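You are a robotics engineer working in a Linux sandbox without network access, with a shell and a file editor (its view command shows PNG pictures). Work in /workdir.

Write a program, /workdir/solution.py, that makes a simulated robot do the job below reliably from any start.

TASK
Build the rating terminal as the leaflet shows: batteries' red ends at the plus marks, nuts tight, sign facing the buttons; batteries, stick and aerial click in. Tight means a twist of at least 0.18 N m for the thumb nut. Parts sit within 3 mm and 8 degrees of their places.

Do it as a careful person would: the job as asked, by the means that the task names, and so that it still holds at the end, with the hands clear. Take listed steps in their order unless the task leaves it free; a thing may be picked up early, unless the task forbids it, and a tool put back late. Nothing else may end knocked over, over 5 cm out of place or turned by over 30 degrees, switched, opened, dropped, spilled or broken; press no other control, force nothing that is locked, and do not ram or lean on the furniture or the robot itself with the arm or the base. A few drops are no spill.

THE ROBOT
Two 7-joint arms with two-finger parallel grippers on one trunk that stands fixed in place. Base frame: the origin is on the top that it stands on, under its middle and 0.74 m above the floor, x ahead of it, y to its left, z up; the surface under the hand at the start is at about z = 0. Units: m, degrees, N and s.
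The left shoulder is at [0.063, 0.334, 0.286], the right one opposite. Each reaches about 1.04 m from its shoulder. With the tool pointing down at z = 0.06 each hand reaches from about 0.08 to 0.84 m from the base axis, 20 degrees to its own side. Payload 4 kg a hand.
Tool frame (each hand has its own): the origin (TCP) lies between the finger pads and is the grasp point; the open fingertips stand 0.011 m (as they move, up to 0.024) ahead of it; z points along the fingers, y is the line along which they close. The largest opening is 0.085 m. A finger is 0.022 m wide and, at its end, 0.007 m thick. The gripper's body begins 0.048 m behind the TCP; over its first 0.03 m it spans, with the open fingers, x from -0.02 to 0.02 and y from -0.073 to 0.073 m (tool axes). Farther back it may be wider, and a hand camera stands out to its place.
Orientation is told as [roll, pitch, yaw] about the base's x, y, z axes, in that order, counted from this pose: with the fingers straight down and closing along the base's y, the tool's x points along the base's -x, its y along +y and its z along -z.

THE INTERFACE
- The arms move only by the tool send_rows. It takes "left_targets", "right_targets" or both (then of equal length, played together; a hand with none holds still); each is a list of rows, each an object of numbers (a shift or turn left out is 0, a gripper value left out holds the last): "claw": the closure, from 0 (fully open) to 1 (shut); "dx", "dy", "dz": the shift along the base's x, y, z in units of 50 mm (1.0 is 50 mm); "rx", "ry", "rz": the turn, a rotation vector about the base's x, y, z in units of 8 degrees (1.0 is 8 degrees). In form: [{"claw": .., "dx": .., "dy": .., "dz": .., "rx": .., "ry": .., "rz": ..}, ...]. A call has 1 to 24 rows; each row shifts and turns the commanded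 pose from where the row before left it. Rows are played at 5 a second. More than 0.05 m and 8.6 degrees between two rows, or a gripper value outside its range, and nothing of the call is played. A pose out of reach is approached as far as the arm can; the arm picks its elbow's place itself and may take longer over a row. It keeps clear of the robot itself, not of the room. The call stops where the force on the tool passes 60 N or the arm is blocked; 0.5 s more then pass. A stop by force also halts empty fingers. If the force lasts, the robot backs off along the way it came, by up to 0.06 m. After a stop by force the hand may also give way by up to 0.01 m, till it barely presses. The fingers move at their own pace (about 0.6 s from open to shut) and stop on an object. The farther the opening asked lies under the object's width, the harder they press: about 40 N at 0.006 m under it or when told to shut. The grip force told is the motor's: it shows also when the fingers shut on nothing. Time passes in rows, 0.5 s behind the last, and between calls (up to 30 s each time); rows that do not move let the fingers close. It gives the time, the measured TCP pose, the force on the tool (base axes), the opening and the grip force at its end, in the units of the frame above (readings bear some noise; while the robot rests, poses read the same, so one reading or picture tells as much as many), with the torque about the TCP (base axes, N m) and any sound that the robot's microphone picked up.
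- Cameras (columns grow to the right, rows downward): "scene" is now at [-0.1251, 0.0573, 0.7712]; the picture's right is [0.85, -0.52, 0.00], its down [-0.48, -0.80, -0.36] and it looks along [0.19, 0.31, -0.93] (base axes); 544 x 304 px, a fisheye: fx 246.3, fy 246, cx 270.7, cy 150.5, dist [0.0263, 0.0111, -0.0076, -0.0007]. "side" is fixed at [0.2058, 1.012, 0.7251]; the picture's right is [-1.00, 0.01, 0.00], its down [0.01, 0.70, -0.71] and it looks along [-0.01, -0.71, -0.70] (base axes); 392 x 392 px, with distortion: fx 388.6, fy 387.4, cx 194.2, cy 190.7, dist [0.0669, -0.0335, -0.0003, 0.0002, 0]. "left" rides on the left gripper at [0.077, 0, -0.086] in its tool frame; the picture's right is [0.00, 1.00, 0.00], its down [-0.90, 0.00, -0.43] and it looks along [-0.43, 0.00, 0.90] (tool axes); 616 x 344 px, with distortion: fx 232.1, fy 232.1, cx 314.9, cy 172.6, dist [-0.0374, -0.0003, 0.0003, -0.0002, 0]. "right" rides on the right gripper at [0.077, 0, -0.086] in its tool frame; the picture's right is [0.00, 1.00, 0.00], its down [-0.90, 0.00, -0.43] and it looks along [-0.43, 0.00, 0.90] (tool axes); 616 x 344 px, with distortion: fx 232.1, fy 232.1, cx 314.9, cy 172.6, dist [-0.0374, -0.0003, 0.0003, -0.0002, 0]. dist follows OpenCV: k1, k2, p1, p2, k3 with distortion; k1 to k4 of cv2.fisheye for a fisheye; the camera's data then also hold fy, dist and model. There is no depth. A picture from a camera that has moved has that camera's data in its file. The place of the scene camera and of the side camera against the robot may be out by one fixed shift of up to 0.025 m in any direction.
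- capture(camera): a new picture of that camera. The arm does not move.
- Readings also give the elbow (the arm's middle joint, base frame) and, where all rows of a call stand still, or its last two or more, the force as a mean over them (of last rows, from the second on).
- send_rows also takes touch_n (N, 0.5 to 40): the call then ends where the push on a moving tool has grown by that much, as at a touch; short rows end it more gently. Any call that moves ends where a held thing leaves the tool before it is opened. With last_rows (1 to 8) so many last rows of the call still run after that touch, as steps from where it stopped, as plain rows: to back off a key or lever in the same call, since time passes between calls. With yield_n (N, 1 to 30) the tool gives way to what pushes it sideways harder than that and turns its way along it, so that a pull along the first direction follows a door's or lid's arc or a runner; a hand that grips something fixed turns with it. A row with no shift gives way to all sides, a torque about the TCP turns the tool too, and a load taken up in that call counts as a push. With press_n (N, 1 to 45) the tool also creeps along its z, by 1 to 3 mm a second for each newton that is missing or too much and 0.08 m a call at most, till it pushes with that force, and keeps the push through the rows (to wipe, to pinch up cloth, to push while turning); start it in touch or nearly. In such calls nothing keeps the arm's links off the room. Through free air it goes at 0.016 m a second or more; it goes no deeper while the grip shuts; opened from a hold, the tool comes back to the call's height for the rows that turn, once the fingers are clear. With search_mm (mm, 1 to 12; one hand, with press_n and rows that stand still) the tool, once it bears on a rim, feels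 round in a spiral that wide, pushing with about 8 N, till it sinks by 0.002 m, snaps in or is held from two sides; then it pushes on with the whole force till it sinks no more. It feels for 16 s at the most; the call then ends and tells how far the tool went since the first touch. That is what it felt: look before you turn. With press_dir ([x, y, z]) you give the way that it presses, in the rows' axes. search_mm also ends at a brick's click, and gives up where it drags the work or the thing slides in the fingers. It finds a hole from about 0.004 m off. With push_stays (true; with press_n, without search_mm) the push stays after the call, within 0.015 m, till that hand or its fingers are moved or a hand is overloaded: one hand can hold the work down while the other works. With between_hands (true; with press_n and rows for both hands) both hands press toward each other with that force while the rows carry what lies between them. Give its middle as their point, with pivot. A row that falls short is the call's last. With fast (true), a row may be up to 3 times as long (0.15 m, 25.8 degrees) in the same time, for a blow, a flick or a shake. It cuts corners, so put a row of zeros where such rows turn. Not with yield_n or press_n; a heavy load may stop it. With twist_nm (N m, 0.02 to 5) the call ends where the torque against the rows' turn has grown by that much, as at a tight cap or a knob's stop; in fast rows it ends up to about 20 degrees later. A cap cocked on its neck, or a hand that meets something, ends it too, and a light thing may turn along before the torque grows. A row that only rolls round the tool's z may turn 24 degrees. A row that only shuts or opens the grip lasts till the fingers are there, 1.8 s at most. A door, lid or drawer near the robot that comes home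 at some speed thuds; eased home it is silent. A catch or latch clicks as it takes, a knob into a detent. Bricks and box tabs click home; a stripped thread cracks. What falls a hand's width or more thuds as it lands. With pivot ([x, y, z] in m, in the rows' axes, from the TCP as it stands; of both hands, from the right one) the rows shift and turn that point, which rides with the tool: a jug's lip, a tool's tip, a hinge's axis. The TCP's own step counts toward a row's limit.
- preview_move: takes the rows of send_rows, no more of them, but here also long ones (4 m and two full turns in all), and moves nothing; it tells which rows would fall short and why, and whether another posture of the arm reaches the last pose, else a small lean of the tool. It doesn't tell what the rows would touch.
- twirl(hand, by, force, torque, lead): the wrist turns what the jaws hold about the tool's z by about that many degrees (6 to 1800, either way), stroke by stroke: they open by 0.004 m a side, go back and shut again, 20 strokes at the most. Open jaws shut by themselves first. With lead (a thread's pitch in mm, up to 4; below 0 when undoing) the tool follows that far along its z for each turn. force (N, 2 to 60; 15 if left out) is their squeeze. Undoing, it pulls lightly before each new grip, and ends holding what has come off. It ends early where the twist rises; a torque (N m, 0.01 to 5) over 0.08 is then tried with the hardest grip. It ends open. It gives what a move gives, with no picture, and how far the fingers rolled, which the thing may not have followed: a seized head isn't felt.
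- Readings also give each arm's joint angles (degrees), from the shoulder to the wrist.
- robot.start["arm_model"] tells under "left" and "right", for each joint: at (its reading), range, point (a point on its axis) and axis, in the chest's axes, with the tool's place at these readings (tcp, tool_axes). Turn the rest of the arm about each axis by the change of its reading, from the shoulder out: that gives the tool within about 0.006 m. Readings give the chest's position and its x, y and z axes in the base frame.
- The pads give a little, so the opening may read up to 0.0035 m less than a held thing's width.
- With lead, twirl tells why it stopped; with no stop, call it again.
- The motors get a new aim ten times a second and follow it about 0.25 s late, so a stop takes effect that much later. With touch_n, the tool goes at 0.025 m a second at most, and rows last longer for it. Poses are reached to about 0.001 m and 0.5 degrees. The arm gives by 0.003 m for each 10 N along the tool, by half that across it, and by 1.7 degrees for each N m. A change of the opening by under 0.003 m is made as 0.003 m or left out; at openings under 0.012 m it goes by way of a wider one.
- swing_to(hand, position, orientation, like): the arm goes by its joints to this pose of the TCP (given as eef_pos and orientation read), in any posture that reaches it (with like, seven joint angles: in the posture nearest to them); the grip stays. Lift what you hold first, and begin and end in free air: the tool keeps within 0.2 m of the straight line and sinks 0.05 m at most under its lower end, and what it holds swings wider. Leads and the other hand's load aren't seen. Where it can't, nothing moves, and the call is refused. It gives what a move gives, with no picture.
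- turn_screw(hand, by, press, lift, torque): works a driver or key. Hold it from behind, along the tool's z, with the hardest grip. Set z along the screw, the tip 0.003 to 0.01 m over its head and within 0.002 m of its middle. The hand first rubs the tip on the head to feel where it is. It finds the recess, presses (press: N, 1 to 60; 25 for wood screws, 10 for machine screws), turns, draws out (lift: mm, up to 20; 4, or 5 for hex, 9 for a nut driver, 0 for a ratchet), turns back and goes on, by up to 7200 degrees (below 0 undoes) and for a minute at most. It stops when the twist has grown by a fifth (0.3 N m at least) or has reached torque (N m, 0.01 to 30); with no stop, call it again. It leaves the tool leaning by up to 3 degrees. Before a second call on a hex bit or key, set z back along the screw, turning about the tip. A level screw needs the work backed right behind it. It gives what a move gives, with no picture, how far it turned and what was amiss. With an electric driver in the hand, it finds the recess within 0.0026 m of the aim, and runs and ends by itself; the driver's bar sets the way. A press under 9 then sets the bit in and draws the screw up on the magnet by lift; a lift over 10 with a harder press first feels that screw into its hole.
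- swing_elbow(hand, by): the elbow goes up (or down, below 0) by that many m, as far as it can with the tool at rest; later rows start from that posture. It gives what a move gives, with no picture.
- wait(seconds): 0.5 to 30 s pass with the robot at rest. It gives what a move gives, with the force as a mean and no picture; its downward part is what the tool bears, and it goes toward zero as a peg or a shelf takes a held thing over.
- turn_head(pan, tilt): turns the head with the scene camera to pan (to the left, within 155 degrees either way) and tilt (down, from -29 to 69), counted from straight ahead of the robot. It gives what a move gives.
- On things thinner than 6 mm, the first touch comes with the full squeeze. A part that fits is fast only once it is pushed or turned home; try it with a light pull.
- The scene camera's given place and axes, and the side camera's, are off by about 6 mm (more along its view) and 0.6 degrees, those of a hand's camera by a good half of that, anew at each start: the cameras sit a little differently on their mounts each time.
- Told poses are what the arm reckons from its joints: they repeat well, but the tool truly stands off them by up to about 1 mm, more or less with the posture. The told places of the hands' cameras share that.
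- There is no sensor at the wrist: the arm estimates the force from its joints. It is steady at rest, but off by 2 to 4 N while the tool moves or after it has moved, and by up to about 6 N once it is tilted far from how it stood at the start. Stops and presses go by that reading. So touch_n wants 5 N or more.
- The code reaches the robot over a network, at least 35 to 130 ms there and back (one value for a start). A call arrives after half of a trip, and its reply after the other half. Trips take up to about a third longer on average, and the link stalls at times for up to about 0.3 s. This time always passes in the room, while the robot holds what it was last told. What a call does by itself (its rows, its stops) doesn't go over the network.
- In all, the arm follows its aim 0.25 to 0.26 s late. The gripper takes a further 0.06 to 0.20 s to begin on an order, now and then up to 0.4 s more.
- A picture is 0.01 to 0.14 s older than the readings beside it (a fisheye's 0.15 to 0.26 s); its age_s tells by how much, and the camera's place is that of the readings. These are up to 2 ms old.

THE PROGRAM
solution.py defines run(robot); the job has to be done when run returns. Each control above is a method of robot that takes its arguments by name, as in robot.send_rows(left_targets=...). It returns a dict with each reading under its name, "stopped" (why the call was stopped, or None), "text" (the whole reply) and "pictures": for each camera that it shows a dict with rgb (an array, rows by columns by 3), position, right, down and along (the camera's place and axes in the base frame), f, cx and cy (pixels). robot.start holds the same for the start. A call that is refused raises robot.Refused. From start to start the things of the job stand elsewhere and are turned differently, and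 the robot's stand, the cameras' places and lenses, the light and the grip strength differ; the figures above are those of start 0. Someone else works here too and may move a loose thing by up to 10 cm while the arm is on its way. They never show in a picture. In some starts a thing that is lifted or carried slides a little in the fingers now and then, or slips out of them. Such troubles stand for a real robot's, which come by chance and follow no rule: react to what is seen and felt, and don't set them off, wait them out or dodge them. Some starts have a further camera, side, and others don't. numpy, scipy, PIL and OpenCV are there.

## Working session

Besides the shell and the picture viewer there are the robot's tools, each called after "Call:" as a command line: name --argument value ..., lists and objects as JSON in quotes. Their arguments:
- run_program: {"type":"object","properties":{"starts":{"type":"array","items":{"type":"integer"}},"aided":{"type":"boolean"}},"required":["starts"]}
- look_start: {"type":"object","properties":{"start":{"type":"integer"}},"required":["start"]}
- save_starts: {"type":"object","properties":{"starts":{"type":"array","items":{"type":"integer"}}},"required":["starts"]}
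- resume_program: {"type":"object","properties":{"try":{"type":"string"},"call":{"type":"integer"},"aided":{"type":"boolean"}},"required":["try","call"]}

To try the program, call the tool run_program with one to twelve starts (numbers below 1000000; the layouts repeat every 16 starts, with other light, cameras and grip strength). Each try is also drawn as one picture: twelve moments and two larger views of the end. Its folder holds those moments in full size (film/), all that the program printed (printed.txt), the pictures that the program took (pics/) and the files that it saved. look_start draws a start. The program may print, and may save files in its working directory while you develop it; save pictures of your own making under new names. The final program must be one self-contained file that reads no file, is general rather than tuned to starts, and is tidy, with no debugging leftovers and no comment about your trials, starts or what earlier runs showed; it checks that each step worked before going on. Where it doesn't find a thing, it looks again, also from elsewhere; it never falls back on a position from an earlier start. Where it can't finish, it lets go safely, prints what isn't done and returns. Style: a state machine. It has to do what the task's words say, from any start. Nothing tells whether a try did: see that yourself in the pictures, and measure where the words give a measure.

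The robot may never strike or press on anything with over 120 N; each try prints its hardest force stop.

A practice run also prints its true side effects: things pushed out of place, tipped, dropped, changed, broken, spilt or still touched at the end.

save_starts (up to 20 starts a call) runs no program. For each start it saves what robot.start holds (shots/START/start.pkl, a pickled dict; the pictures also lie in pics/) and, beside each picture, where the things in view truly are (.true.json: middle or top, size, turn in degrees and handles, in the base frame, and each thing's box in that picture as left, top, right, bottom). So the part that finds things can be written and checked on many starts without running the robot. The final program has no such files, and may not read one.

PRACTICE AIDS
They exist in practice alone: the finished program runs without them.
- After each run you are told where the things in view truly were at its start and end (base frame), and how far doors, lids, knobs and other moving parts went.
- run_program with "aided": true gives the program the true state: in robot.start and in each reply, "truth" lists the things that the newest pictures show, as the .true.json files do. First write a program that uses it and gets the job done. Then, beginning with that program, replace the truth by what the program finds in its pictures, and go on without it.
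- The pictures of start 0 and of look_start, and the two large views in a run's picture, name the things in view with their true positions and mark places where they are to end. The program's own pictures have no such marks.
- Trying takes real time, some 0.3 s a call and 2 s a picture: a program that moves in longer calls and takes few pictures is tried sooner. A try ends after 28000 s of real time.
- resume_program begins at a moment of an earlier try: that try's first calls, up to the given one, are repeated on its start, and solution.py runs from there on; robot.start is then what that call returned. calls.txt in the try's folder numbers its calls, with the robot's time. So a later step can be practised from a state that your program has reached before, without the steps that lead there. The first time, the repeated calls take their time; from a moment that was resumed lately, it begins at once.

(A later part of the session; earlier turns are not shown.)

```bash
cd /workdir; ls; wc -l src/*; cat dev/mk.sh; cat src/25_finding.py
```

```text
dev
pics
runs
shots
solution.py
src
start0
truthlib.py
v
    15 src/00_head.py
   337 src/10_geometry.py
   126 src/15_models.py
   301 src/20_vision.py
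   358 src/25_finding.py
   342 src/30_arm.py
   269 src/35_parts.py
   722 src/40_job.py
  2470 total
#!/bin/bash
# usage: mk.sh [RESUME path] [STOP expr] [VERBOSE]
cd /workdir; cat src/[0-4]*.py dev/harness.py > solution.py
R=${1:+$(realpath $1)}
echo "RESUME='$R'; VERBOSE=${3:-0}; STOP=lambda job,state: ${2:-False}; DROP=lambda job: ${DROP:-False}; ONLY=${ONLY:-()}" >> solution.py
[ -n "$EXTRA" ] && cat $EXTRA >> solution.py
python -m py_compile solution.py && rm -rf __pycache__


# --------------------------------------------------------------------------- finding things

CELL = 0.004
GRID = np.stack(np.meshgrid(np.arange(-0.06, 0.7, CELL), np.arange(-0.8, 1.12, CELL), [0.0], indexing="ij"), -1)[:, :, 0]


def lookup(image, pixels, outside):
    pixels = np.asarray(pixels, np.float32)
    return cv2.remap(image, pixels[..., 0], pixels[..., 1], cv2.INTER_LINEAR, borderValue=outside)


class Evidence:
    """What some views show beyond the bodies that are known already."""

    def __init__(self, views, known):
        self.views, self.known = views, known
        self.depths, self.expected, self.maps = [], [], {}
        for view in views:
            rows, columns = view.rgb.shape[:2]
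            pixels = np.stack(np.meshgrid(np.arange(0.5, columns, 2), np.arange(0.5, rows, 2)), -1)
            bodies, rays = known + view.hiding, view.rays(pixels.reshape(-1, 2))
            depth, colour, owner = cast(bodies, view.eye, rays)
            height = np.where(owner < 0, 0, view.eye[2] + np.minimum(depth, 9) * rays[:, 2]).reshape(pixels.shape[:2])
            depth[np.isin(owner, unseen(bodies))] = 0
            depth = cv2.erode(depth.reshape(pixels.shape[:2]).astype(np.float32), np.ones((2, 2), np.uint8))
            self.depths.append(cv2.resize(depth, (columns, rows), interpolation=cv2.INTER_NEAREST))
            self.expected.append(tones(colour.reshape(*pixels.shape[:2], 3).astype(np.float32)))
            self.expected[-1]["black"][np.hypot(*np.gradient(height)) > 0.3 * MM] = 1  # a side may be in deep shade

    def map(self, tone):
        """For each view: 1 where it has the tone unexpectedly, -1 where it lacks it, 0 where that tells nothing."""
        if tone not in self.maps:
            self.maps[tone] = []
            for view, expected in zip(self.views, self.expected):
                usual = cv2.resize(cv2.dilate(expected[tone], np.ones((3, 3), np.uint8)), view.rgb.shape[1::-1])
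                printed = 0.7 * view.tones["white"] if tone in HUES else 0
                if tone == "blue":  # the sign's print blurs to all sorts of colours
                    printed = np.maximum(printed, 1.1 * cv2.dilate(view.tones[tone], np.ones((17, 17), np.uint8)) * view.tones["any"])
                self.maps[tone].append(np.minimum(2 * view.tones[tone] - 1 + printed, 1 - usual).astype(np.float32))
        return self.maps[tone]

    def ballots(self, points, tone):
        """For each view: whether it sees the points, and its vote (-1 to 1) for the tone there."""
        for view, depth, image in zip(self.views, self.depths, self.map(tone)):
            pixels = view.project(points)
            seen = lookup(depth, pixels, 0) > 0.985 * lengths(points - view.eye) - 2 * MM
            yield seen, lookup(image, pixels, 0) * seen

    def votes(self, points, tone):
        """The sum of the views' votes for this tone at each point, and how many see the point."""
        seen, votes = zip(np.zeros((2, *points.shape[:-1])), *self.ballots(points, tone))
        return np.sum(votes, 0), np.sum(seen, 0)

    def plan(self, tone, z, where):
        """The votes for a tone over the table's grid at height z, within a mask."""
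        rows, columns = (slice(hits.min(), hits.max() + 1) for hits in np.nonzero(where))
        total, count = self.votes(GRID[rows, columns] + z * EZ, tone)
        plan = np.zeros(where.shape, np.float32)
        plan[rows, columns] = total / (count + 0.5)
        return plan * where

    def backing(self, shape, poses):
        """For each pose of a small shape: how well (-1 to 1) the views show its paints, and by how many pixels."""
        total, whole = np.zeros((2, len(poses)))
        for tone, points, areas, shows in shape.tinted:
            world = points @ poses[:, :3, :3].transpose(0, 2, 1) + poses[:, None, :3, 3]
            for view, (seen, votes) in zip(self.views, self.ballots(world, tone)):
                eyes = np.einsum("nij,ni->nj", poses[:, :3, :3], view.eye - poses[:, :3, 3])
                facing = np.maximum(eyes @ areas.T - (points * areas).sum(1), 0) * shows[(eyes @ BEARINGS.T).argmax(1)]
                pixels = facing * view.f[0] ** 2 / lengths(view.eye - world) ** 3
                total, whole = total + (pixels * votes).sum(1), whole + (pixels * seen).sum(1)
        return total / (whole + 20), total

    def cover(self, shape, T):
        """Like backing, for one pose but pixel by pixel."""
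        total = whole = 0
        for index, view in enumerate(self.views):
            corners = view.project(carry(T, shape.corners))
            (u0, v0), (u1, v1) = np.clip([corners.min(0), corners.max(0) + 1], 0, view.rgb.shape[1::-1]).astype(int)
            u, v = (axis.ravel() for axis in np.meshgrid(np.arange(u0, u1), np.arange(v0, v1)))
            depth, colour, owner = cast([(shape, T)], view.eye, view.rays(np.c_[u, v]))
            seen = (owner == 0) & (self.depths[index][v, u] > 0.985 * depth - 2 * MM)
            for tone, *_ in shape.tinted:
                painted = seen & (lengths(unit(colour) - unit(PAINTS[tone])) < 1e-3)
                total, whole = total + self.map(tone)[index][v, u] @ painted, whole + painted.sum()
        return total / (whole + 20), total

    def around(self, point, count=3):
        """The same, from the nearest views that have the point in plain sight."""
        sights = sorted((length(point - view.eye), index) for index, view in enumerate(self.views)
                        if lookup(self.depths[index], view.project(point[None, None]), 0) > 0 and view.inside(view.project(point), 12))
        part = copy.copy(self)
        part.views, part.depths, part.expected = ([items[index] for _, index in sights[:count]]
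                                                  for items in (self.views, self.depths, self.expected))
        part.maps = {}
        return part


def table_ends(evidence):
    """How far along y the table's wood is seen to go, to the right and to the left."""
    total, count = evidence.votes(GRID[15:165:3], "any")
    bare = (total < 0).sum(0) > 0.15 * (count > 0).sum(0) + 1
    y = GRID[0, :, 1]
    return y[~bare & (y < -0.3)].max(initial=y[0]), y[~bare & (y > 0.65)].min(initial=y[-1])


def rectangles(plan, size, count):
    """The likeliest level poses (x, y, yaw up to a half turn) of a rectangle of votes that has others around it."""
    reach = int(np.hypot(*size) / 2 / CELL) + 6
    offsets = np.stack(np.meshgrid(*[np.arange(-reach, reach + 1) * CELL] * 2, [0.0], indexing="ij"), -1)[:, :, 0]
    yaws, scores = np.arange(0, 180, 3.0), []
    for yaw in yaws:
        beyond = (np.abs(carry(turn(EZ, -yaw), offsets)[..., :2]) - np.divide(size, 2)).max(-1)
        inside, rim = ramp(-beyond, 0, CELL / 2), np.clip(-beyond / CELL, -1, 1) * (np.abs(beyond) < 4 * CELL)
        scores.append(cv2.filter2D(plan, -1, inside / inside.sum() / 2 + rim / np.abs(rim).sum(), borderType=cv2.BORDER_CONSTANT))
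    scores = np.array(scores)
    for _ in range(count):
        k, i, j = np.unravel_index(scores.argmax(), scores.shape)
        if scores[k, i, j] > 0.35:
            yield level(*GRID[i, j], yaws[k])
        scores[np.abs(wrap(2 * (yaws - yaws[k]))) < 30, max(i - 5, 0):i + 6, max(j - 5, 0):j + 6] = 0


def find_leaflet(evidence, where):
    """The pose of the leaflet's stand, by the straight foot of its sheet."""
    plan = evidence.plan("any", 0, where & (GRID[..., 0] > 0.36))
    plan = np.clip(2.5 * plan + 1.1, -1, 1) * (np.abs(plan) > 0.01)
    for spot in rectangles(plan, (0.43, 0.044), 1):
        return spot @ turn(EZ, 180 * (spot[0, 1] < 0)) @ shift(0, -0.024, 0)
    return None


def trace_leaflet(views, pose, others):
    """The pose of the leaflet's stand, refined by the edges of its sheet."""
    sheet, quality = fit(views, SHEET, pose @ turn(EX, SHEET_SLOPE), others, slack((15, 10, 0.5), (1, 0.2, 3)),
                         (14, 12, 10, 8, 6, 5, 4, 3, 3, 2, 2, 1.5), pose)
    return level(*sheet[:2, 3], 0, yaw_of(sheet)) if quality > 0.55 else pose


def levels(bodies, spot):
    """The heights that something could rest on around a spot."""
    eye = np.r_[spot[:2], 1.0]
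    points = np.concatenate([[spot], ring(spot, 0.012, 0.012)[0], ring(spot, 0.024, 0.024)[0]])
    rays = unit(points - eye)
    heights = np.round(1 + cast(bodies, eye, rays)[0] * rays[:, 2], 3)
    values, counts = np.unique(heights[heights < 0.06], return_counts=True)
    return values[np.argsort(-counts)[:2]] if len(values) else [0.0]


def resting(shape, attitude, spot, z):
    """The pose with this attitude that has the shape's brightest part over spot and its lowest point at z."""
    origin = np.r_[spot[:2], 0] - carry(attitude, shape.tinted[-1][1].mean(0))
    return moved(attitude, np.r_[origin[:2], z - carry(attitude, shape.corners)[:, 2].min()])


class Flat:
    """How a large flat thing is found: by its tone, at one of the heights, within a leeway.

    A thing whose pattern repeats along its length with some pitch is also tried one step to either side.
    Small things that usually stand on it, given as contents with their poses, speak for a pose that has them in view.
    """

    def __init__(self, shape, tone, heights, leeway, pitch=0, contents=()):
        self.shape, self.tone, self.heights, self.leeway, self.contents = shape, tone, heights, leeway, contents
        self.steps = sorted({-pitch, 0, pitch})

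    def refine(self, evidence, pose):
        views = evidence.around(carry(pose, self.shape.middle)).views or evidence.views[-2:]
        if any(view.mount is NOMINAL_MOUNT for view in views):  # the views do not agree while their camera's place is not known
            fits = [fit([view], self.shape, pose, evidence.known, slack((6, 6, 4), (0.5, 0.5, 3)), (12, 10, 8, 6, 5, 4, 3, 3, 2, 2, 1.5))
                    for view in views]
            fits = [(moved(T, (pose[2, 3] - T[2, 3]) * EZ), quality - 0.15) for T, quality in fits]
        else:
            fits = [fit(views, self.shape, pose @ shift(step, 0, 0), evidence.known, self.leeway, (8, 6, 5, 4, 3, 3, 2, 2, 1.5))
                    for step in self.steps]
        pose, quality = max(fits, key=lambda found: found[1])
        return pose, quality + sum(0.1 * max(evidence.backing(shape, [pose] @ home)[0][0], 0) for shape, home in self.contents)

    def near(self, evidence, pose):
        """Its pose if it is about where it was, else None."""
        pose, quality = self.refine(evidence, pose)
        return pose if quality > 0.55 else None

    def find(self, evidence, where):
        """Its pose if it lies within the mask, else None."""
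        best, pose = 0.4, None
        for spot in rectangles(evidence.plan(self.tone, self.heights[0] + 0.01, where), (self.shape.hi - self.shape.lo)[:2], 3):
            for z, flip in itertools.product(self.heights, (0, 180)):
                T, quality = self.refine(evidence, spot @ level(0, 0, z, flip))
                if quality > best:
                    best, pose = quality, T
            if best > 0.55:
                break
        return pose


Finding = collections.namedtuple("Finding", "score merit usual pose")


class Small:
    """How a small painted thing is found.

    rests are the ways it can lie: (axis, degrees about it, how usual that is, mm that it sinks into a hole).
    """

    def __init__(self, shape, rests):
        self.shape = shape
        self.ways = [(turn(EZ, yaw) @ turn(axis, degrees), usual, sum(sunk) * MM) for axis, degrees, usual, *sunk in rests
                     for yaw in ([0] if shape.round.all() and degrees % 180 == 0 else range(0, 360, 15))]

    def traced(self, evidence, pose):
        """The pose shifted to where the views have its edges, and how well they match there."""
        shifts = np.array([(x, y, 0) for x in range(-6, 7) for y in range(-6, 7) if x * x + y * y < 40]) * 1.1 * MM
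        matches = [Edges(view, self.shape, pose, evidence.known + view.hiding) for view in evidence.views]
        support = sum(edges.support(pose, shifts) for edges in matches) / (sum(edges.weights.sum() for edges in matches) + 10)
        return moved(pose, shifts[support.argmax()]), support.max()

    def guesses(self, evidence, spot):
        """The ways of lying near a spot that the views back best, by its paint or by its edges, and how usual they are."""
        ways = [(resting(self.shape, attitude, spot, z - sunk), usual) for z in levels(evidence.known, spot)
                for attitude, usual, sunk in self.ways if z >= sunk]
        poses, usual = (np.array(column) for column in zip(*ways))
        for step, share in ((6 * MM, 0.3), (4 * MM, 0.45), (2 * MM, 0.6)):
            tried = np.array([shift(x * step, y * step, 0) for x in (-1, 0, 1) for y in (-1, 0, 1)])[None] @ poses[:, None]
            scores = evidence.backing(self.shape, tried.reshape(-1, 4, 4))[1].reshape(len(poses), -1)
            if scores.max() <= 0:
                return []
            keep = scores.max(1) > share * scores.max()
            poses, usual = tried[keep, scores.argmax(1)[keep]], usual[keep]
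        painted = scores.max(1)[keep] * usual
        traced, supports = zip(*(self.traced(evidence, pose) for pose in poses))
        return ([(traced[k], usual[k]) for k in np.argsort(-usual * supports)[:8]]
                + [(poses[k], usual[k]) for k in {*np.argsort(-painted)[:3], np.lexsort((painted, usual))[-1]}])

    def credit(self, evidence, pose):
        """What else speaks for a pose, as a factor."""
        return 1

    def confirm(self, evidence, guesses):
        """The best of the guesses after refining them by their edges, and its merit (0 to 1)."""
        def judged(usual, T, quality):
            inner = carry(T, (self.shape.corners + self.shape.middle) / 2)
            if np.mean(np.min([shape.gap(carry(inverse(pose), inner)) for shape, pose in known], 0) < -1.5 * MM) > 0.35:
                return Finding(-np.inf, 0, usual, T)
            share, pixels = evidence.cover(self.shape, T)
            return Finding(usual * pixels * (0.5 + quality) * self.credit(evidence, T), (quality + share) / 2, usual, T)

        views, known = evidence.views, evidence.known
        found = [judged(usual, *fit(views, self.shape, T, known, slack((4, 4, 0.8), (1.5, 1.5, 8)), (4, 3, 3, 2, 2, 1.5)))
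                 for T, usual in guesses if views and evidence.backing(self.shape, T[None])[0][0] > -0.2]
        for _, _, usual, T in sorted(found, key=lambda finding: -finding.score)[:2]:
            found.append(judged(usual, *refit(views, self.shape, T, known, slack((2, 2, 0.5), (1, 1, 8)))))
            found.append(judged(0.88 * usual, *fit(views, self.shape, T, known, slack(4, 12), (5, 4, 4, 3, 3, 3, 2, 2, 1.5))))
        best = max(found, key=lambda finding: finding.score, default=Finding(0, 0, 0, None))
        return best.pose, best.merit

    def at(self, evidence, spot, *more):
        evidence = evidence.around(spot)
        return self.confirm(evidence, self.guesses(evidence, spot) + list(more))

    def near(self, evidence, pose):
        """Its pose if it is about where it was, else None."""
        pose, merit = self.at(evidence, carry(pose, self.shape.tinted[-1][1].mean(0)), (pose, 0.93))
        return pose if merit > 0.45 else None

    def spots(self, evidence, where):
        """The places within the mask that show its paint, the likeliest first."""
        tone, points = self.shape.tinted[-1][:2]
        thinnest, middling, _ = np.sort(np.ptp(points, axis=0))
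        size = int(np.clip(0.7 * min(middling, 3 * thinnest) / CELL, 2, 5))
        heights = (0.007, 0.02, 0.033, 0.046)
        plans = np.array([cv2.blur(plan - ~where, (size, size)) * (1 + cv2.GaussianBlur(plan.clip(0), (0, 0), 0.3 * middling / CELL))
                          for plan in (evidence.plan(tone, z, where) for z in heights)])
        for _ in range(6):
            k, i, j = np.unravel_index(plans.argmax(), plans.shape)
            if plans[k, i, j] > 0:
                yield GRID[i, j] + heights[k] * EZ
            plans[:, max(i - 4, 0):i + 5, max(j - 4, 0):j + 5] = -1

    def find(self, evidence, where):
        """Its pose if it lies within the mask, else None."""
        pose, best = None, 0.35
        for spot in self.spots(evidence, where):
            T, merit = self.at(evidence, spot)
            if merit > best:
                pose, best = T, merit
            if best > 0.6:
                break
        return pose


class Marked(Small):
    """How a flat block is found: of the four poses that have the same outline, the one that has its marks where they show.

    marks(evidence, pose) tells how well they do so.
    """

    def __init__(self, shape, rests, marks):
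        super().__init__(shape, rests)
        self.marks = marks

    def look_alikes(self, pose):
        middle = frame(None, self.shape.solids[-1].middle)
        return [pose] + [pose @ middle @ turn(axis, 180) @ inverse(middle) for axis in (EZ, EY, EX)]

    def credit(self, evidence, pose):
        return 1 + 0.1 * max(self.marks(evidence, T) for T in self.look_alikes(pose))

    def levelled(self, pose):
        """The pose put exactly flat on the table, if it is nearly so."""
        up = max((side * pose[:3, k] for side in SIDES for k in range(3)), key=lambda axis: axis[2])
        if angle(up, EZ) > 4 or carry(pose, self.shape.corners)[:, 2].min() > 2 * MM:
            return pose
        attitude = from_twist(np.r_[0, 0, 0, np.cross(up, EZ)]) @ frame(pose[:3, :3])
        return resting(self.shape, attitude, carry(pose, self.shape.solids[-1].middle), 0)

    def righted(self, evidence, pose):
        poses = self.look_alikes(pose)
        return poses[np.argmax([self.marks(evidence, T) - 0.1 * rank - 0.2 * (T[2, 2] < pose[2, 2] - 1)
                                for rank, T in enumerate(poses)])]

    def confirm(self, evidence, guesses):
        pose, merit = super().confirm(evidence, guesses)
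        return pose if pose is None else self.levelled(self.righted(evidence, pose)), merit

    def near(self, evidence, pose):
        found = super().near(evidence, pose)
        return found if found is None else self.righted(evidence, min(self.look_alikes(found), key=lambda T: apart(T, pose)[1]))


def sign_print(evidence, T):
    """How well (-2 to 2) the views show the sign's yellow stars and its white words on the blue; 0 if none shows its face."""
    total = 0
    for heights, palest_blue in ((range(58, 70, 2), -0.16), (range(29, 48, 3), -0.36)):
        points, votes = carry(T, np.array([[(x, -2.1, z) for x in range(-26, 27, 2)] for z in heights]) * MM), []
        for view, (seen, _) in zip(evidence.views, evidence.ballots(points, "blue")):
            if seen.mean() > 0.5 and seen.any(1).all() and unit(points.mean((0, 1)) - view.eye) @ T[:3, 1] > 0.25:
                red, _, blue = np.moveaxis(view.sample(view.project(points)), -1, 0)
                paleness = np.percentile(np.where(seen, (red - blue) / (blue + 10), -1), 80, axis=1).max()
                votes.append(np.clip(5 * (paleness - palest_blue), -1, 1))
        total += sum(votes) / (len(votes) + 0.1)
    return total


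def stick_plug(evidence, T):
    """How well the views show the plug of a stick that lies: by its outline, and by its colour on the bare table."""
    if abs(T[2, 2]) > 0.7:
        return -1.0 * (T[2, 3] < -3 * MM)
    total, count = evidence.votes(carry(T, np.array([[(x, 0, z) for x in (-3, 0, 3) for z in (2, 3.5, 5)]]) * MM), "any")
    tally = np.zeros(2)
    for view in evidence.views:
        edges = Edges(view, STICK, T, evidence.known + view.hiding)
        edges.weights, edges.crease = 1.0 * (edges.points[:, 2] < 8 * MM), np.ones_like(edges.crease)  # metal: any step counts
        edges.seek(T, 2)
        tally += edges.tally(T)
    return total.sum() / (count.sum() + 3) + (2 * tally[0] - tally[1]) / (tally[1] + 6)
```

```bash
cd /workdir; cat src/40_job.py | head -520
```

```text
# --------------------------------------------------------------------------- the job

FAR_END = 0.69  # a wall may stand this far ahead of the robot
PATIENCE = 20  # setbacks allowed for one part
DETOUR = 7.0  # what putting a part down on the way costs, in the measure of a grasp's cost
ASKEW = slack((1.2, 0.4, 2), (1, 2, 2))  # how far a part may sit from where the fingers took it
TURNED = slack((3, 0.6, 3), (4, 12, 4))  # and how far, if it has turned in them
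SETTLED = slack((2, 2, 2), (2, 2, 3))
THREAD_TURNS, THREAD_PITCH, TIGHT = 6, 1.0, 0.18  # turns, mm a turn, N m


class Job:
    """The state machine: each state is a method that does one step and gives the next state."""

    def __init__(self, robot):
        self.robot = robot
        readings = dict(robot.start)
        self.left, self.right = self.arms = [Arm(robot, readings, side) for side in ("left", "right")]
        self.left.other, self.right.other = self.right, self.left
        self.case, self.tray = Thing("case", CASE_FINDER), Thing("tray", TRAY_FINDER)
        self.parts = parts_list(self.case)
        self.board, self.plate = (thing for thing in self.parts if isinstance(thing.finder, Flat))
        self.sign = self.parts[-1]
        self.things = [self.tray, self.case] + self.parts
        self.table = np.ones(GRID.shape[:2], bool)
        self.right_end = min(-0.39, self.right.pose[1, 3] - 0.085, self.right.read("elbow")[1] - 0.06)
        self.set_parking()
        self.leaflet, self.rest = None, []
        self.views, self.arm, self.failed = [], self.right, None
        self.part = self.move = self.goal = self.held = None
        self.misfits = 0

    # ---- what is where

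    @property
    def furniture(self):
        walls = [(WALL, shift(0, self.right_end, 0)), (WALL, level(FAR_END, 0, 0, 90))]
        return [(TRUNK, np.eye(4))] + walls + ([] if self.leaflet is None else [(LEAFLET, self.leaflet)])

    def bodies(self, *without):
        return self.furniture + [(thing.shape, thing.pose) for thing in self.things if thing.pose is not None and thing not in without]

    def seat(self, thing):
        return self.case.pose @ thing.seat

    def set_case(self, pose):
        self.case.pose = level(*pose[:2, 3], 0, yaw_of(pose))
        for thing in self.parts:
            if thing.fitted:
                thing.pose = self.seat(thing)

    def see_table(self):
        """Moves the wall on the right back as far as the latest views show the table."""
        right_end, left_end = table_ends(Evidence(self.views, self.furniture[:1]))
        self.right_end = min(self.right_end, right_end)
        self.set_parking()
        self.table = (GRID[..., 1] > self.right_end + 0.01) & (GRID[..., 1] < left_end - 0.01) & (GRID[..., 0] > 0)

    def on_seat(self, thing):
        """Whether a part that is not yet fitted stands in or on its seat."""
        offset = thing.centre - carry(self.seat(thing), thing.shape.middle)
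        return length(offset[:2]) < 4 * MM and offset[2] < thing.kind.depth + 2 * MM

    def unfastened(self):
        """The small parts that only rest in their seats and have not been inspected since they were fitted."""
        return [thing for thing in self.parts if thing.fitted and isinstance(thing.finder, Small)
                and not (thing.inspected or thing.kind.clicks or thing.kind.screws)]

    def accept(self, thing):
        thing.fitted, thing.inspected, thing.pose, self.failed = True, False, self.seat(thing), None
        return self.choose

    def look(self):
        view = self.arm.look()
        view.side, view.in_the_way = self.arm.side, self.arm.other.bodies
        return view

    def search(self, thing, where):
        """Looks for a thing in the latest views: at its place in the tray, if it has one, and then anywhere."""
        if not self.views:
            return None
        evidence = Evidence(self.views, self.bodies(thing))
        if thing.home is not None and self.tray.pose is not None:
            home = self.tray.pose @ thing.home
            pose, merit = thing.finder.confirm(evidence.around(carry(home, thing.shape.middle)), [(home, 1)])
            if merit > 0.35:
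                return pose
        return thing.finder.find(evidence, where)

    def find_large(self, *things):
        """Looks for the things afresh, one after the other."""
        for thing in things:
            thing.pose = None
        for thing in things:
            thing.pose = self.search(thing, self.table)

    def relocate(self, thing):
        """Finds a loose part again in the latest views, where it was or near there."""
        thing.last_seen = thing.centre
        thing.pose = thing.finder.near(Evidence(self.views, self.bodies(thing)), thing.pose)
        if thing.pose is None:
            thing.pose = self.search(thing, self.table & (lengths(GRID[..., :2] - thing.last_seen[:2]) < 0.14 + thing.shape.reach))

    def refind(self):
        self.relocate(self.part)
        if self.part.pose is None:
            raise Setback(f"the {self.part.name} is no longer where it was")

    def spare_room(self, pose):
        """How much room a hand has to spare for turning the present nut, with the case at this pose."""
        stud = shift(*(pose @ self.part.seat)[:2, 3], 0)
        spans = np.array([arm.postures([pointing(stud[:3, 3] + z * EZ, 0) for z in (0.068, 0.068 + HOVER)])[0] for arm in self.arms])
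        reach = np.minimum(spans - 0.245, 0.722 - spans).min(1).max()
        return reach if reach < 0 else clearance([stud], TURNING_HAND, self.furniture, reach)

    def holding(self):
        width = self.move.hold.width
        return width - 2.4 * MM < self.arm.width < width + 7 * MM

    def see_held(self, view, leeway, close=False):
        """Measures how the part sits in the fingers. Close over its seat, whose edges mislead, it only follows small shifts."""
        if not self.holding():
            raise Setback(f"the {self.part.name} is not in the hand")
        pinch = view.tool @ shift(0, 0, fingertip(self.arm.width) - 6 * MM)
        shape, others, expected = self.part.shape, self.bodies(self.part), view.tool @ self.held
        if close:
            pose, quality = fit([view], shape, expected, others, leeway / 2, (3, 3, 2, 2, 1.5), pinch)
        else:
            pose, quality = refit([view], shape, expected, others, leeway, pinch)
        if quality < 0.65 and not close:
            evidence = Evidence([view], others)
            slid = max((moved(expected, -drop * MM * EZ) for drop in range(0, 45, 4)), key=lambda T: evidence.cover(shape, T)[1])
            for start in [expected] + [slid] * (apart(slid, expected)[0] > 5 * MM):
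                other, better = refit([view], shape, start, others, TURNED, pinch)
                if better > max(quality + 0.15, 0.7) and evidence.cover(shape, other)[1] >= evidence.cover(shape, pose)[1]:
                    pose, quality = other, better
        if quality > 0.45:
            self.held = inverse(view.tool) @ pose

    def in_place(self, thing):
        """Whether the latest views show a part at its seat. The face plate hides the case, so it is given more leeway."""
        seat, leeway, others = self.seat(thing), 6 * MM, self.bodies(thing)
        if thing is not self.plate:
            seat, leeway = self.see_case(self.views, thing.guide, self.bodies(thing.guide)) @ thing.seat, 2.8 * MM
        pose, quality = refit(self.views, thing.shape, seat, others, SETTLED)
        if isinstance(thing.finder, Small):
            quality += 0.1 + 0.25 * max(Evidence([view], others).cover(thing.shape, pose)[0] for view in self.views)
        if thing is self.sign and sign_print(Evidence(self.views, others), pose) < 1.2:
            return False
        meant = carry(seat, thing.shape.corners)
        misses = (carry(pose, thing.shape.corners) - meant)[meant[:, 2] < meant[:, 2].min() + 0.025]
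        near = lengths(misses[:, :2]).max() < leeway and np.abs(misses[:, 2]).max() < 2.8 * MM and apart(pose, seat)[1] < 7
        return near and quality > 0.58

    def checked(self, thing):
        """Whether the latest views, or else closer ones, show a part at its seat."""
        if self.views and self.in_place(thing):
            return True
        self.look_closely(thing)
        return bool(self.views) and self.in_place(thing)

    def see_case(self, views, guide, others):
        """Measures where the case is, by the guide; gives its pose as these views have it."""
        shape = CLOSE_CASE if guide is self.case else guide.shape
        pose, quality = refit(views, shape, guide.pose, others, slack((3, 3, 0.5), (0.2, 0.2, 1.5)))
        if quality < 0.4:
            self.case.last_seen = self.case.centre
            raise Setback("the case is not where it was")
        pose = pose if guide is self.case else pose @ inverse(guide.seat)
        self.set_case(pose)
        return pose

    # ---- moving about

    def set_parking(self):
        self.left.parking = pointing((0.24, 0.66, 0.33), 240)
        self.right.parking = pointing((0.46, max(-0.36, self.right_end + 0.26), 0.33), 190)

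    def park(self, arm):
        self.arm = arm
        if apart(arm.aim, arm.parking)[0] > 0.02:
            self.go(arm.parking)

    def use(self, arm):
        """Makes an arm the one at work, and takes the other out of its way."""
        self.park(arm.other)
        self.arm = arm

    def go(self, goal, onward=()):
        """Takes the hand to the goal with what it holds."""
        load, carried = np.zeros((0, 4)), []
        if self.held is not None:
            load, carried = self.part.shape.balls(12 * MM), [self.part]
            load[:, :3] = carry(self.held, load[:, :3])
        arm, bodies = self.arm, self.bodies(*carried) + self.arm.other.bodies
        try:
            arm.travel(goal, bodies, load, onward)
        except NoWay:
            if np.abs(arm.read("joint angles"))[[2, 4]].max() < 60:
                raise
            arm.untangle(arm.parking)
            arm.travel(goal, bodies, load, onward)

    def go_to_any(self, poses):
        """Takes the hand to the first of the poses that it reaches with ease; tells whether there was one."""
        strains, balls = self.arm.strain(poses), hand_balls(round(self.arm.width, 3))
        easiest = (poses[k] for k in np.argsort(strains.round(1), kind="stable") if strains[k] < np.inf)
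        for pose in itertools.islice((pose for pose in easiest if clearance([pose], balls, self.bodies(), 0.02) >= 0.02), 4):
            with contextlib.suppress(NoWay):
                self.go(pose)
                return True
        return False

    def view_from(self, point, far, bearing):
        """A picture of a point, with the hand about that far from it and turned by about bearing from the arm's line."""
        away = unit((point - self.arm.shoulder) * (1, 1, 0))
        yaw = bearing_of(away) + 180 + bearing
        poses = [moved(pointing(point, yaw + turned, pitch) @ shift(0.02, 0, -far - more), out * away)
                 for turned in (0, 30, -30) for more in (0, 0.04) for pitch in (0, -15, 15) for out in (0, -0.05, 0.05, -0.1, 0.1)]
        return [self.look()] if self.go_to_any(poses) else []

    def view_face(self, point, normal):
        """A picture of an upright face from above and in front of it."""
        poses = [pointing(point + out * normal + up * EZ, bearing_of(-normal) + turned, pitch) @ shift(*-NOMINAL_MOUNT[:3, 3])
                 for out, up in ((0.11, 0.19), (0.14, 0.25), (0.08, 0.19)) for pitch in (0, 15) for turned in (60, -60, 90, -90)]
        return [self.look()] if self.go_to_any(poses) else []

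    def use_handiest(self, point):
        """Puts to work the arm that is most at ease at a point."""
        poses = [pointing(point, yaw) for yaw in range(0, 360, 45)]
        self.use(min(self.arms, key=lambda arm: min(arm.strain(poses).min(), 9) + 0.5 * (arm is not self.arm)))

    def look_over(self, point, far):
        """Two pictures of a point from different sides."""
        if self.held is None:
            self.use_handiest(point + far * EZ)
        twist = np.random.uniform(-30, 30)
        self.views = [view for bearing in (-45, 45) for view in self.view_from(point, far, bearing + twist)]
        for view in self.views:
            view.in_the_way = view.in_the_way + ([] if self.held is None else [(self.part.shape, view.tool @ self.held)])

    def look_closely(self, thing):
        """Two close pictures of a part; of the sign, unless it lies, one of each face."""
        if thing is not self.sign or abs(thing.pose[2, 1]) > 0.7:
            return self.look_over(thing.centre, 0.13)
        self.views = []
        for normal in (side * unit(thing.pose[:3, 1] * (1, 1, 0)) for side in SIDES):
            self.use_handiest(thing.centre + 0.08 * normal + 0.1 * EZ)
            self.views += self.view_face(thing.centre, normal)

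    def look_everywhere(self, stray):
        """Pictures of the whole table from both hands; the places they are taken from stray by up to that much."""
        self.views = []
        for arm, places in ((self.right, [(0.33, 0.06), (0.2, -0.02), (0.33, -0.12), (0.38, -0.34)]),
                            (self.left, [(0.33, 0.66), (0.33, 0.45), (0.33, 0.24), (0.18, 0.16)])):
            self.use(arm)
            arm.grip(FULL_OPENING)
            for place in places:
                if arm is self.right and self.part is None:
                    self.see_table()
                x, y = np.array(place) + np.random.uniform(-stray, stray, 2)
                spot, yaw = (x, max(y, self.right_end + 0.26), 0.3), 180 + np.random.uniform(-stray, stray) * 700
                if self.go_to_any([pointing(spot, yaw, pitch) for pitch in (12, 0, 25)][:3 if stray else 1]):
                    self.views.append(self.look())

    def placing(self, height):
        """The tool's pose that has the held part that high above its goal."""
        return moved(self.goal @ self.move.place.spin @ inverse(self.held), height * EZ)

    def short(self):
        """How far the held part stands above its goal."""
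        return self.arm.pose[2, 3] - self.placing(0)[2, 3]

    def resting_places(self, rests):
        return resting_places(self.part.shape, rests, self.arms, self.bodies(self.part) + self.rest, self.table, self.part.centre)

    def plan(self):
        """The part's next move: to its seat, or to a place from where that is easier, at once or by tipping it over."""
        thing = self.part
        bodies, whim = self.bodies(thing), thing.whim
        kind, arms, source = thing.kind, self.arms, None
        if self.held is None:
            source = Grasps(kind, thing.pose, arms, bodies, whim, self.on_seat(thing))
        else:
            hold = self.move.hold._replace(tool=inverse(self.held), cost=0)
            kind, arms = dataclasses.replace(kind, holds=[hold], in_hand=True), [self.arm]
        move = best_move(source, Grasps(kind, self.seat(thing), arms, bodies, whim, True)) if self.misfits < 3 else None
        limit = np.inf if move is None else move.cost - DETOUR
        places = list(self.resting_places(kind.rests)) if limit > 1 else []
        target = Grasps(thing.kind, self.seat(thing), self.arms, bodies, whim, True)
        tipped = (Grasps(thing.kind, pose, self.arms, bodies, whim) for pose in places if abs(pose[2, :3] @ thing.pose[2, :3]) < 0.7)
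        goals = [(DETOUR + last.cost, stage) for stage in tipped if (last := best_move(stage, target, limit - DETOUR))]
        goals = [(0, target)] + sorted(goals, key=lambda goal: goal[0])[:24]
        for pose in places:
            first = best_move(source, Grasps(kind, moved(pose, 0.01 * lies_flat(thing.shape, pose) * EZ), arms, bodies, whim), limit)
            if first is not None:
                stage, onward = Grasps(thing.kind, pose, self.arms, bodies, whim), 120 - angle(pose[:3, 2], thing.pose[:3, 2]) / 3
                for extra, goal in goals:
                    second = best_move(stage, goal, min(onward, limit - first.cost) - extra)
                    onward = extra + second.cost if second else onward
                if first.cost + onward < limit:
                    move, limit = first, first.cost + onward
        if move is None and self.held is not None:
            places = self.resting_places(all_ways(frame(thing.pose[:3, :3])))
            move = next(filter(None, (best_move(None, Grasps(kind, moved(pose, 0.01 * EZ), arms, bodies, whim)) for pose in places)), None)
        if move is None:
            raise NoGrasp(f"no grasp takes the {thing.name} further")
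        return move

    def plan_drag(self):
        """The move of the face plate that takes the case to where the present nut can be turned."""
        plate, whim = self.plate, self.part.whim
        others = self.bodies(self.case, *(thing for thing in self.parts if thing.fitted))
        source = Grasps(PLATE_KIND, plate.pose, self.arms, others, whim)
        for room in (0.02, 0.012):
            for goal in itertools.islice(drags(self.case.pose, others + self.rest, lambda pose: self.spare_room(pose) > room), 20):
                move = best_move(source, Grasps(PLATE_KIND, goal @ plate.seat, self.arms, others, whim), 8)
                if move is not None:
                    return move
        raise Setback("there is no room to turn the thumb nut")

    def reach_for(self, tool, name):
        """Takes the open fingers down around a thing from above."""
        self.go(backed(tool, HOVER), [tool])
        self.arm.line(backed(tool, 0.035))
        if self.arm.feel(tool, 5 * MM, 9) and apart(self.arm.pose, tool)[0] > 2 * MM:
            raise Setback(f"the fingers met something on the way to the {name}")

    # ---- the states: getting to know the table

    def rise(self):
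        for arm in self.arms:
            x, _, z = arm.pose[:3, 3]
            arm.line(moved(arm.aim, (min(0, 0.42 - x), 0, 0.34 - z)), 0.045)
        return self.survey

    def survey(self):
        """Finds the table's ends, the large things and the leaflet."""
        self.look_everywhere(0.05 * bool(self.case.tries))
        self.see_table()
        self.find_large(self.tray, self.case, self.board, self.plate)
        if self.leaflet is None:
            self.leaflet = find_leaflet(Evidence(self.views, self.bodies()), self.table)
        if self.case.pose is None:
            raise Setback("the case was not found")
        return self.calibrate

    def calibrate(self):
        """Finds how each camera sits on its hand, from views of the case all round."""
        for arm in self.arms:
            self.use(arm)
            views = []
            for bearing, opening in ((-120, 0.085), (-40, 0.03), (40, 0.06), (120, 0.015)):
                arm.grip(opening)
                views += self.view_from(self.case.pose[:3, 3], 0.14, bearing)
            if len(views) < 2:
                raise Setback("the case could not be viewed")
            arm.mount, pose, quality = calibrate(views, CASE, self.case.pose, self.furniture)
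            if quality < 0.6:
                raise Setback(f"the {arm.side} camera's place was not found")
            if arm is self.left:
                self.set_case(pose)
            arm.offset = arm.offset + self.case.pose[:3, 3] - pose[:3, 3]
            for view in self.views + views:
                if view.side == arm.side:
                    view.mount, view.offset = arm.mount, arm.offset
        self.read_marks(views)
        return self.find_parts

    def read_marks(self, views):
        """Turns each battery's seat so that its red end lies at the bay's plus mark."""
        spots = np.array([(x, y, 0) for x in range(-3, 4) for y in range(-3, 4)]) * MM
        for battery in self.parts[:len(BAYS)]:
            redness = 0
            for side, view in itertools.product(SIDES, views):
                pixels = view.project(carry(self.case.pose, spots + (battery.seat[0, 3] + side * MARK_X * MM, MARK_Y * MM, FLOOR * MM)))
                colours = view.sample(pixels[None])[0]
                redness += side * np.clip(colours[:, 0] - colours[:, 1], 0, None) @ view.inside(pixels, 1)
            battery.seat = frame(turn(EY, np.copysign(90, redness))[:3, :3], battery.seat[:3, 3])

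    def find_parts(self):
        """Finds everything else in the survey's views, now that the cameras' places are known."""
        if self.leaflet is not None:
            self.leaflet = trace_leaflet(self.views, self.leaflet, self.furniture[:1])
        self.find_large(self.tray, self.board, self.plate)
        for thing in (self.tray, self.board, self.plate):
            if thing.pose is None and self.case.tries < 3:
                raise Setback(f"the {thing.name} was not found")
        if self.board.pose is not None and self.plate.pose is not None:
            self.rest = [(PLATE_REST, self.board.pose @ turn(EZ, 180 * ((inverse(self.board.pose) @ self.plate.pose)[1, 3] < 0)))]
        for thing in sorted(self.parts, key=lambda thing: (thing.home is None, "button" not in thing.name)):
            if thing.pose is None:
                thing.pose = self.search(thing, self.table)
            if thing.pose is None and thing.home is not None and self.tray.pose is not None:
                thing.last_seen = carry(self.tray.pose @ thing.home, thing.shape.middle)
        return self.choose

    # ---- the states: one part after the other

    def choose(self):
        self.part = next((thing for thing in self.parts if not thing.fitted), None)
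        self.misfits = 0
        if self.part is None:
            return self.inspect if self.unfastened() else self.finish
        if self.part.tries > PATIENCE:
            return self.finish
        if self.part.kind.screws and self.spare_room(self.case.pose) < min(4 + 2 * self.part.tries, 10) * MM:
            return self.drag_case
        if self.part is self.plate and self.unfastened():
            return self.inspect
        return self.seek if self.part.pose is None else self.approach

    def drag_case(self):
        """Drags the case by the block on its face plate to where a hand can stand upright over the next stud."""
        plate, (arm, hold, grasp, _, goal, _) = self.plate, self.plan_drag()
        self.part.tries += 1
        self.use(arm)
        arm.grip(grasp.opening)
        self.go(backed(grasp.tool, HOVER), [grasp.tool, goal @ hold.tool])
        self.see_case([self.look()], plate, self.bodies(plate))
        self.reach_for(plate.pose @ hold.tool, plate.name)
        arm.grip(0)
        arm.play([pose @ hold.tool for pose in between(plate.pose, goal, 5 * MM, 2)], touch_n=25)
        self.set_case(arm.pose @ inverse(plate.seat @ hold.tool))
        arm.grip(grasp.opening)
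        arm.line(backed(arm.aim, HOVER), 0.02)
        self.see_case([self.look()] + self.view_from(plate.centre, 0.14, 0), plate, self.bodies(plate))
        return self.choose

    def seek(self):
        """Looks for a part that is missing: by turns around where it was and all over the table, then closely at any trace."""
        thing = self.part
        thing.searches += 1
        if thing.last_seen is None or thing.searches % 2 == 0 or thing.tries % 5 == 4:
            self.look_everywhere(0.05)
            tray = self.search(self.tray, self.table)
            self.tray.pose = self.tray.pose if tray is None else tray
        elif thing.searches == 1:
            self.look_over(thing.last_seen * (1, 1, 0), 0.22)
        else:
            self.look_over((thing.last_seen + np.random.uniform(-0.06, 0.06, 3)) * (1, 1, 0), 0.14)
        thing.pose = self.search(thing, self.table)
        if thing.pose is None and self.views and isinstance(thing.finder, Small):
            traces = list(thing.finder.spots(Evidence(self.views, self.bodies()), self.table))
            if traces:
                self.look_over(traces[(thing.searches - 1) // 2 % len(traces)], 0.12)
                thing.pose = self.search(thing, self.table)
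        if thing.pose is None:
            raise Setback(f"the {thing.name} was not found")
        thing.searches = 0
        return self.approach

    def approach(self):
        """Looks at the part from beside and from above its grasp, until the grasp holds good."""
        thing = self.part
        if thing is self.sign and thing.tries:
            self.look_closely(thing)
            self.refind()
        self.move = self.plan()
        for _ in range(3):
            grasp, centre = self.move.pick, thing.centre
            self.use(self.move.arm)
            self.arm.grip(max(grasp.opening, 0.04))
            asides = [backed(grasp.tool, 0.1) @ shift(x, side * y, 0) for x, y in ((0, 0.08), (-0.03, 0.05)) for side in SIDES]
            self.views = [self.look() for poses in ([asides[::2], asides[1::2]] if thing.tries else [asides]) if self.go_to_any(poses)]
            self.go(backed(grasp.tool, HOVER))
            self.views.append(self.look())
            self.refind()
            for other in self.parts if thing.tries else ():
                if not (other is thing or other.fitted or other.pose is None) and length(other.centre - centre) < 0.1:
                    self.relocate(other)
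            self.move = self.plan()
            if length(thing.centre - centre) < 0.02 and self.move.arm is self.arm:
                break
        if self.on_seat(thing) and angle(thing.pose[:3, 2], self.seat(thing)[:3, 2]) < 12:
            if thing.kind.clicks and not isinstance(self.failed, Stuck):
                return self.push_home
            if not (thing.kind.clicks or thing.kind.screws) and self.checked(thing):
                return self.accept(thing)
        return self.pick

    def pick(self):
        thing, grasp = self.part, self.move.pick
        self.use(self.move.arm)
        arm = self.arm
        arm.grip(grasp.opening)
        self.reach_for(grasp.tool, thing.name)
        if lies_flat(thing.shape, thing.pose):
            arm.skim(self.move.hold.width + 4 * MM)
        if thing.kind.screws and self.on_seat(thing):
            self.unscrew()
        arm.grip(0)
        if arm.width > self.move.hold.width + 1.6 * MM:
            arm.grip(arm.width + 6 * MM)
            raise Setback(f"the fingers did not take the {thing.name} squarely")
        self.held = inverse(self.move.hold.tool)
        self.see_held(self.look(), slack((2.5, 0.4, 0.5), (1, 1, 2)))
        arm.line(moved(arm.aim, 0.02 * EZ), 7 * MM)
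        arm.line(moved(arm.aim, 0.03 * EZ))
        return self.bring

    def unscrew(self):
        for _ in range(5):
            self.arm.twirl(-900, THREAD_PITCH, 0.7)
            if self.holding():
                return
        raise Setback("the thumb nut does not come off")

    def bring(self):
        """Carries the part to just above its seat, or above a resting place."""
        view = self.look()
        self.see_held(view, ASKEW)
        self.part.pose = view.tool @ self.held
        self.move = self.plan()
        self.goal = self.move.goal
        self.go(self.placing(self.part.kind.depth + 0.025), [self.placing(0)])
        return self.align if np.allclose(self.goal, self.seat(self.part)) else self.set_down
```

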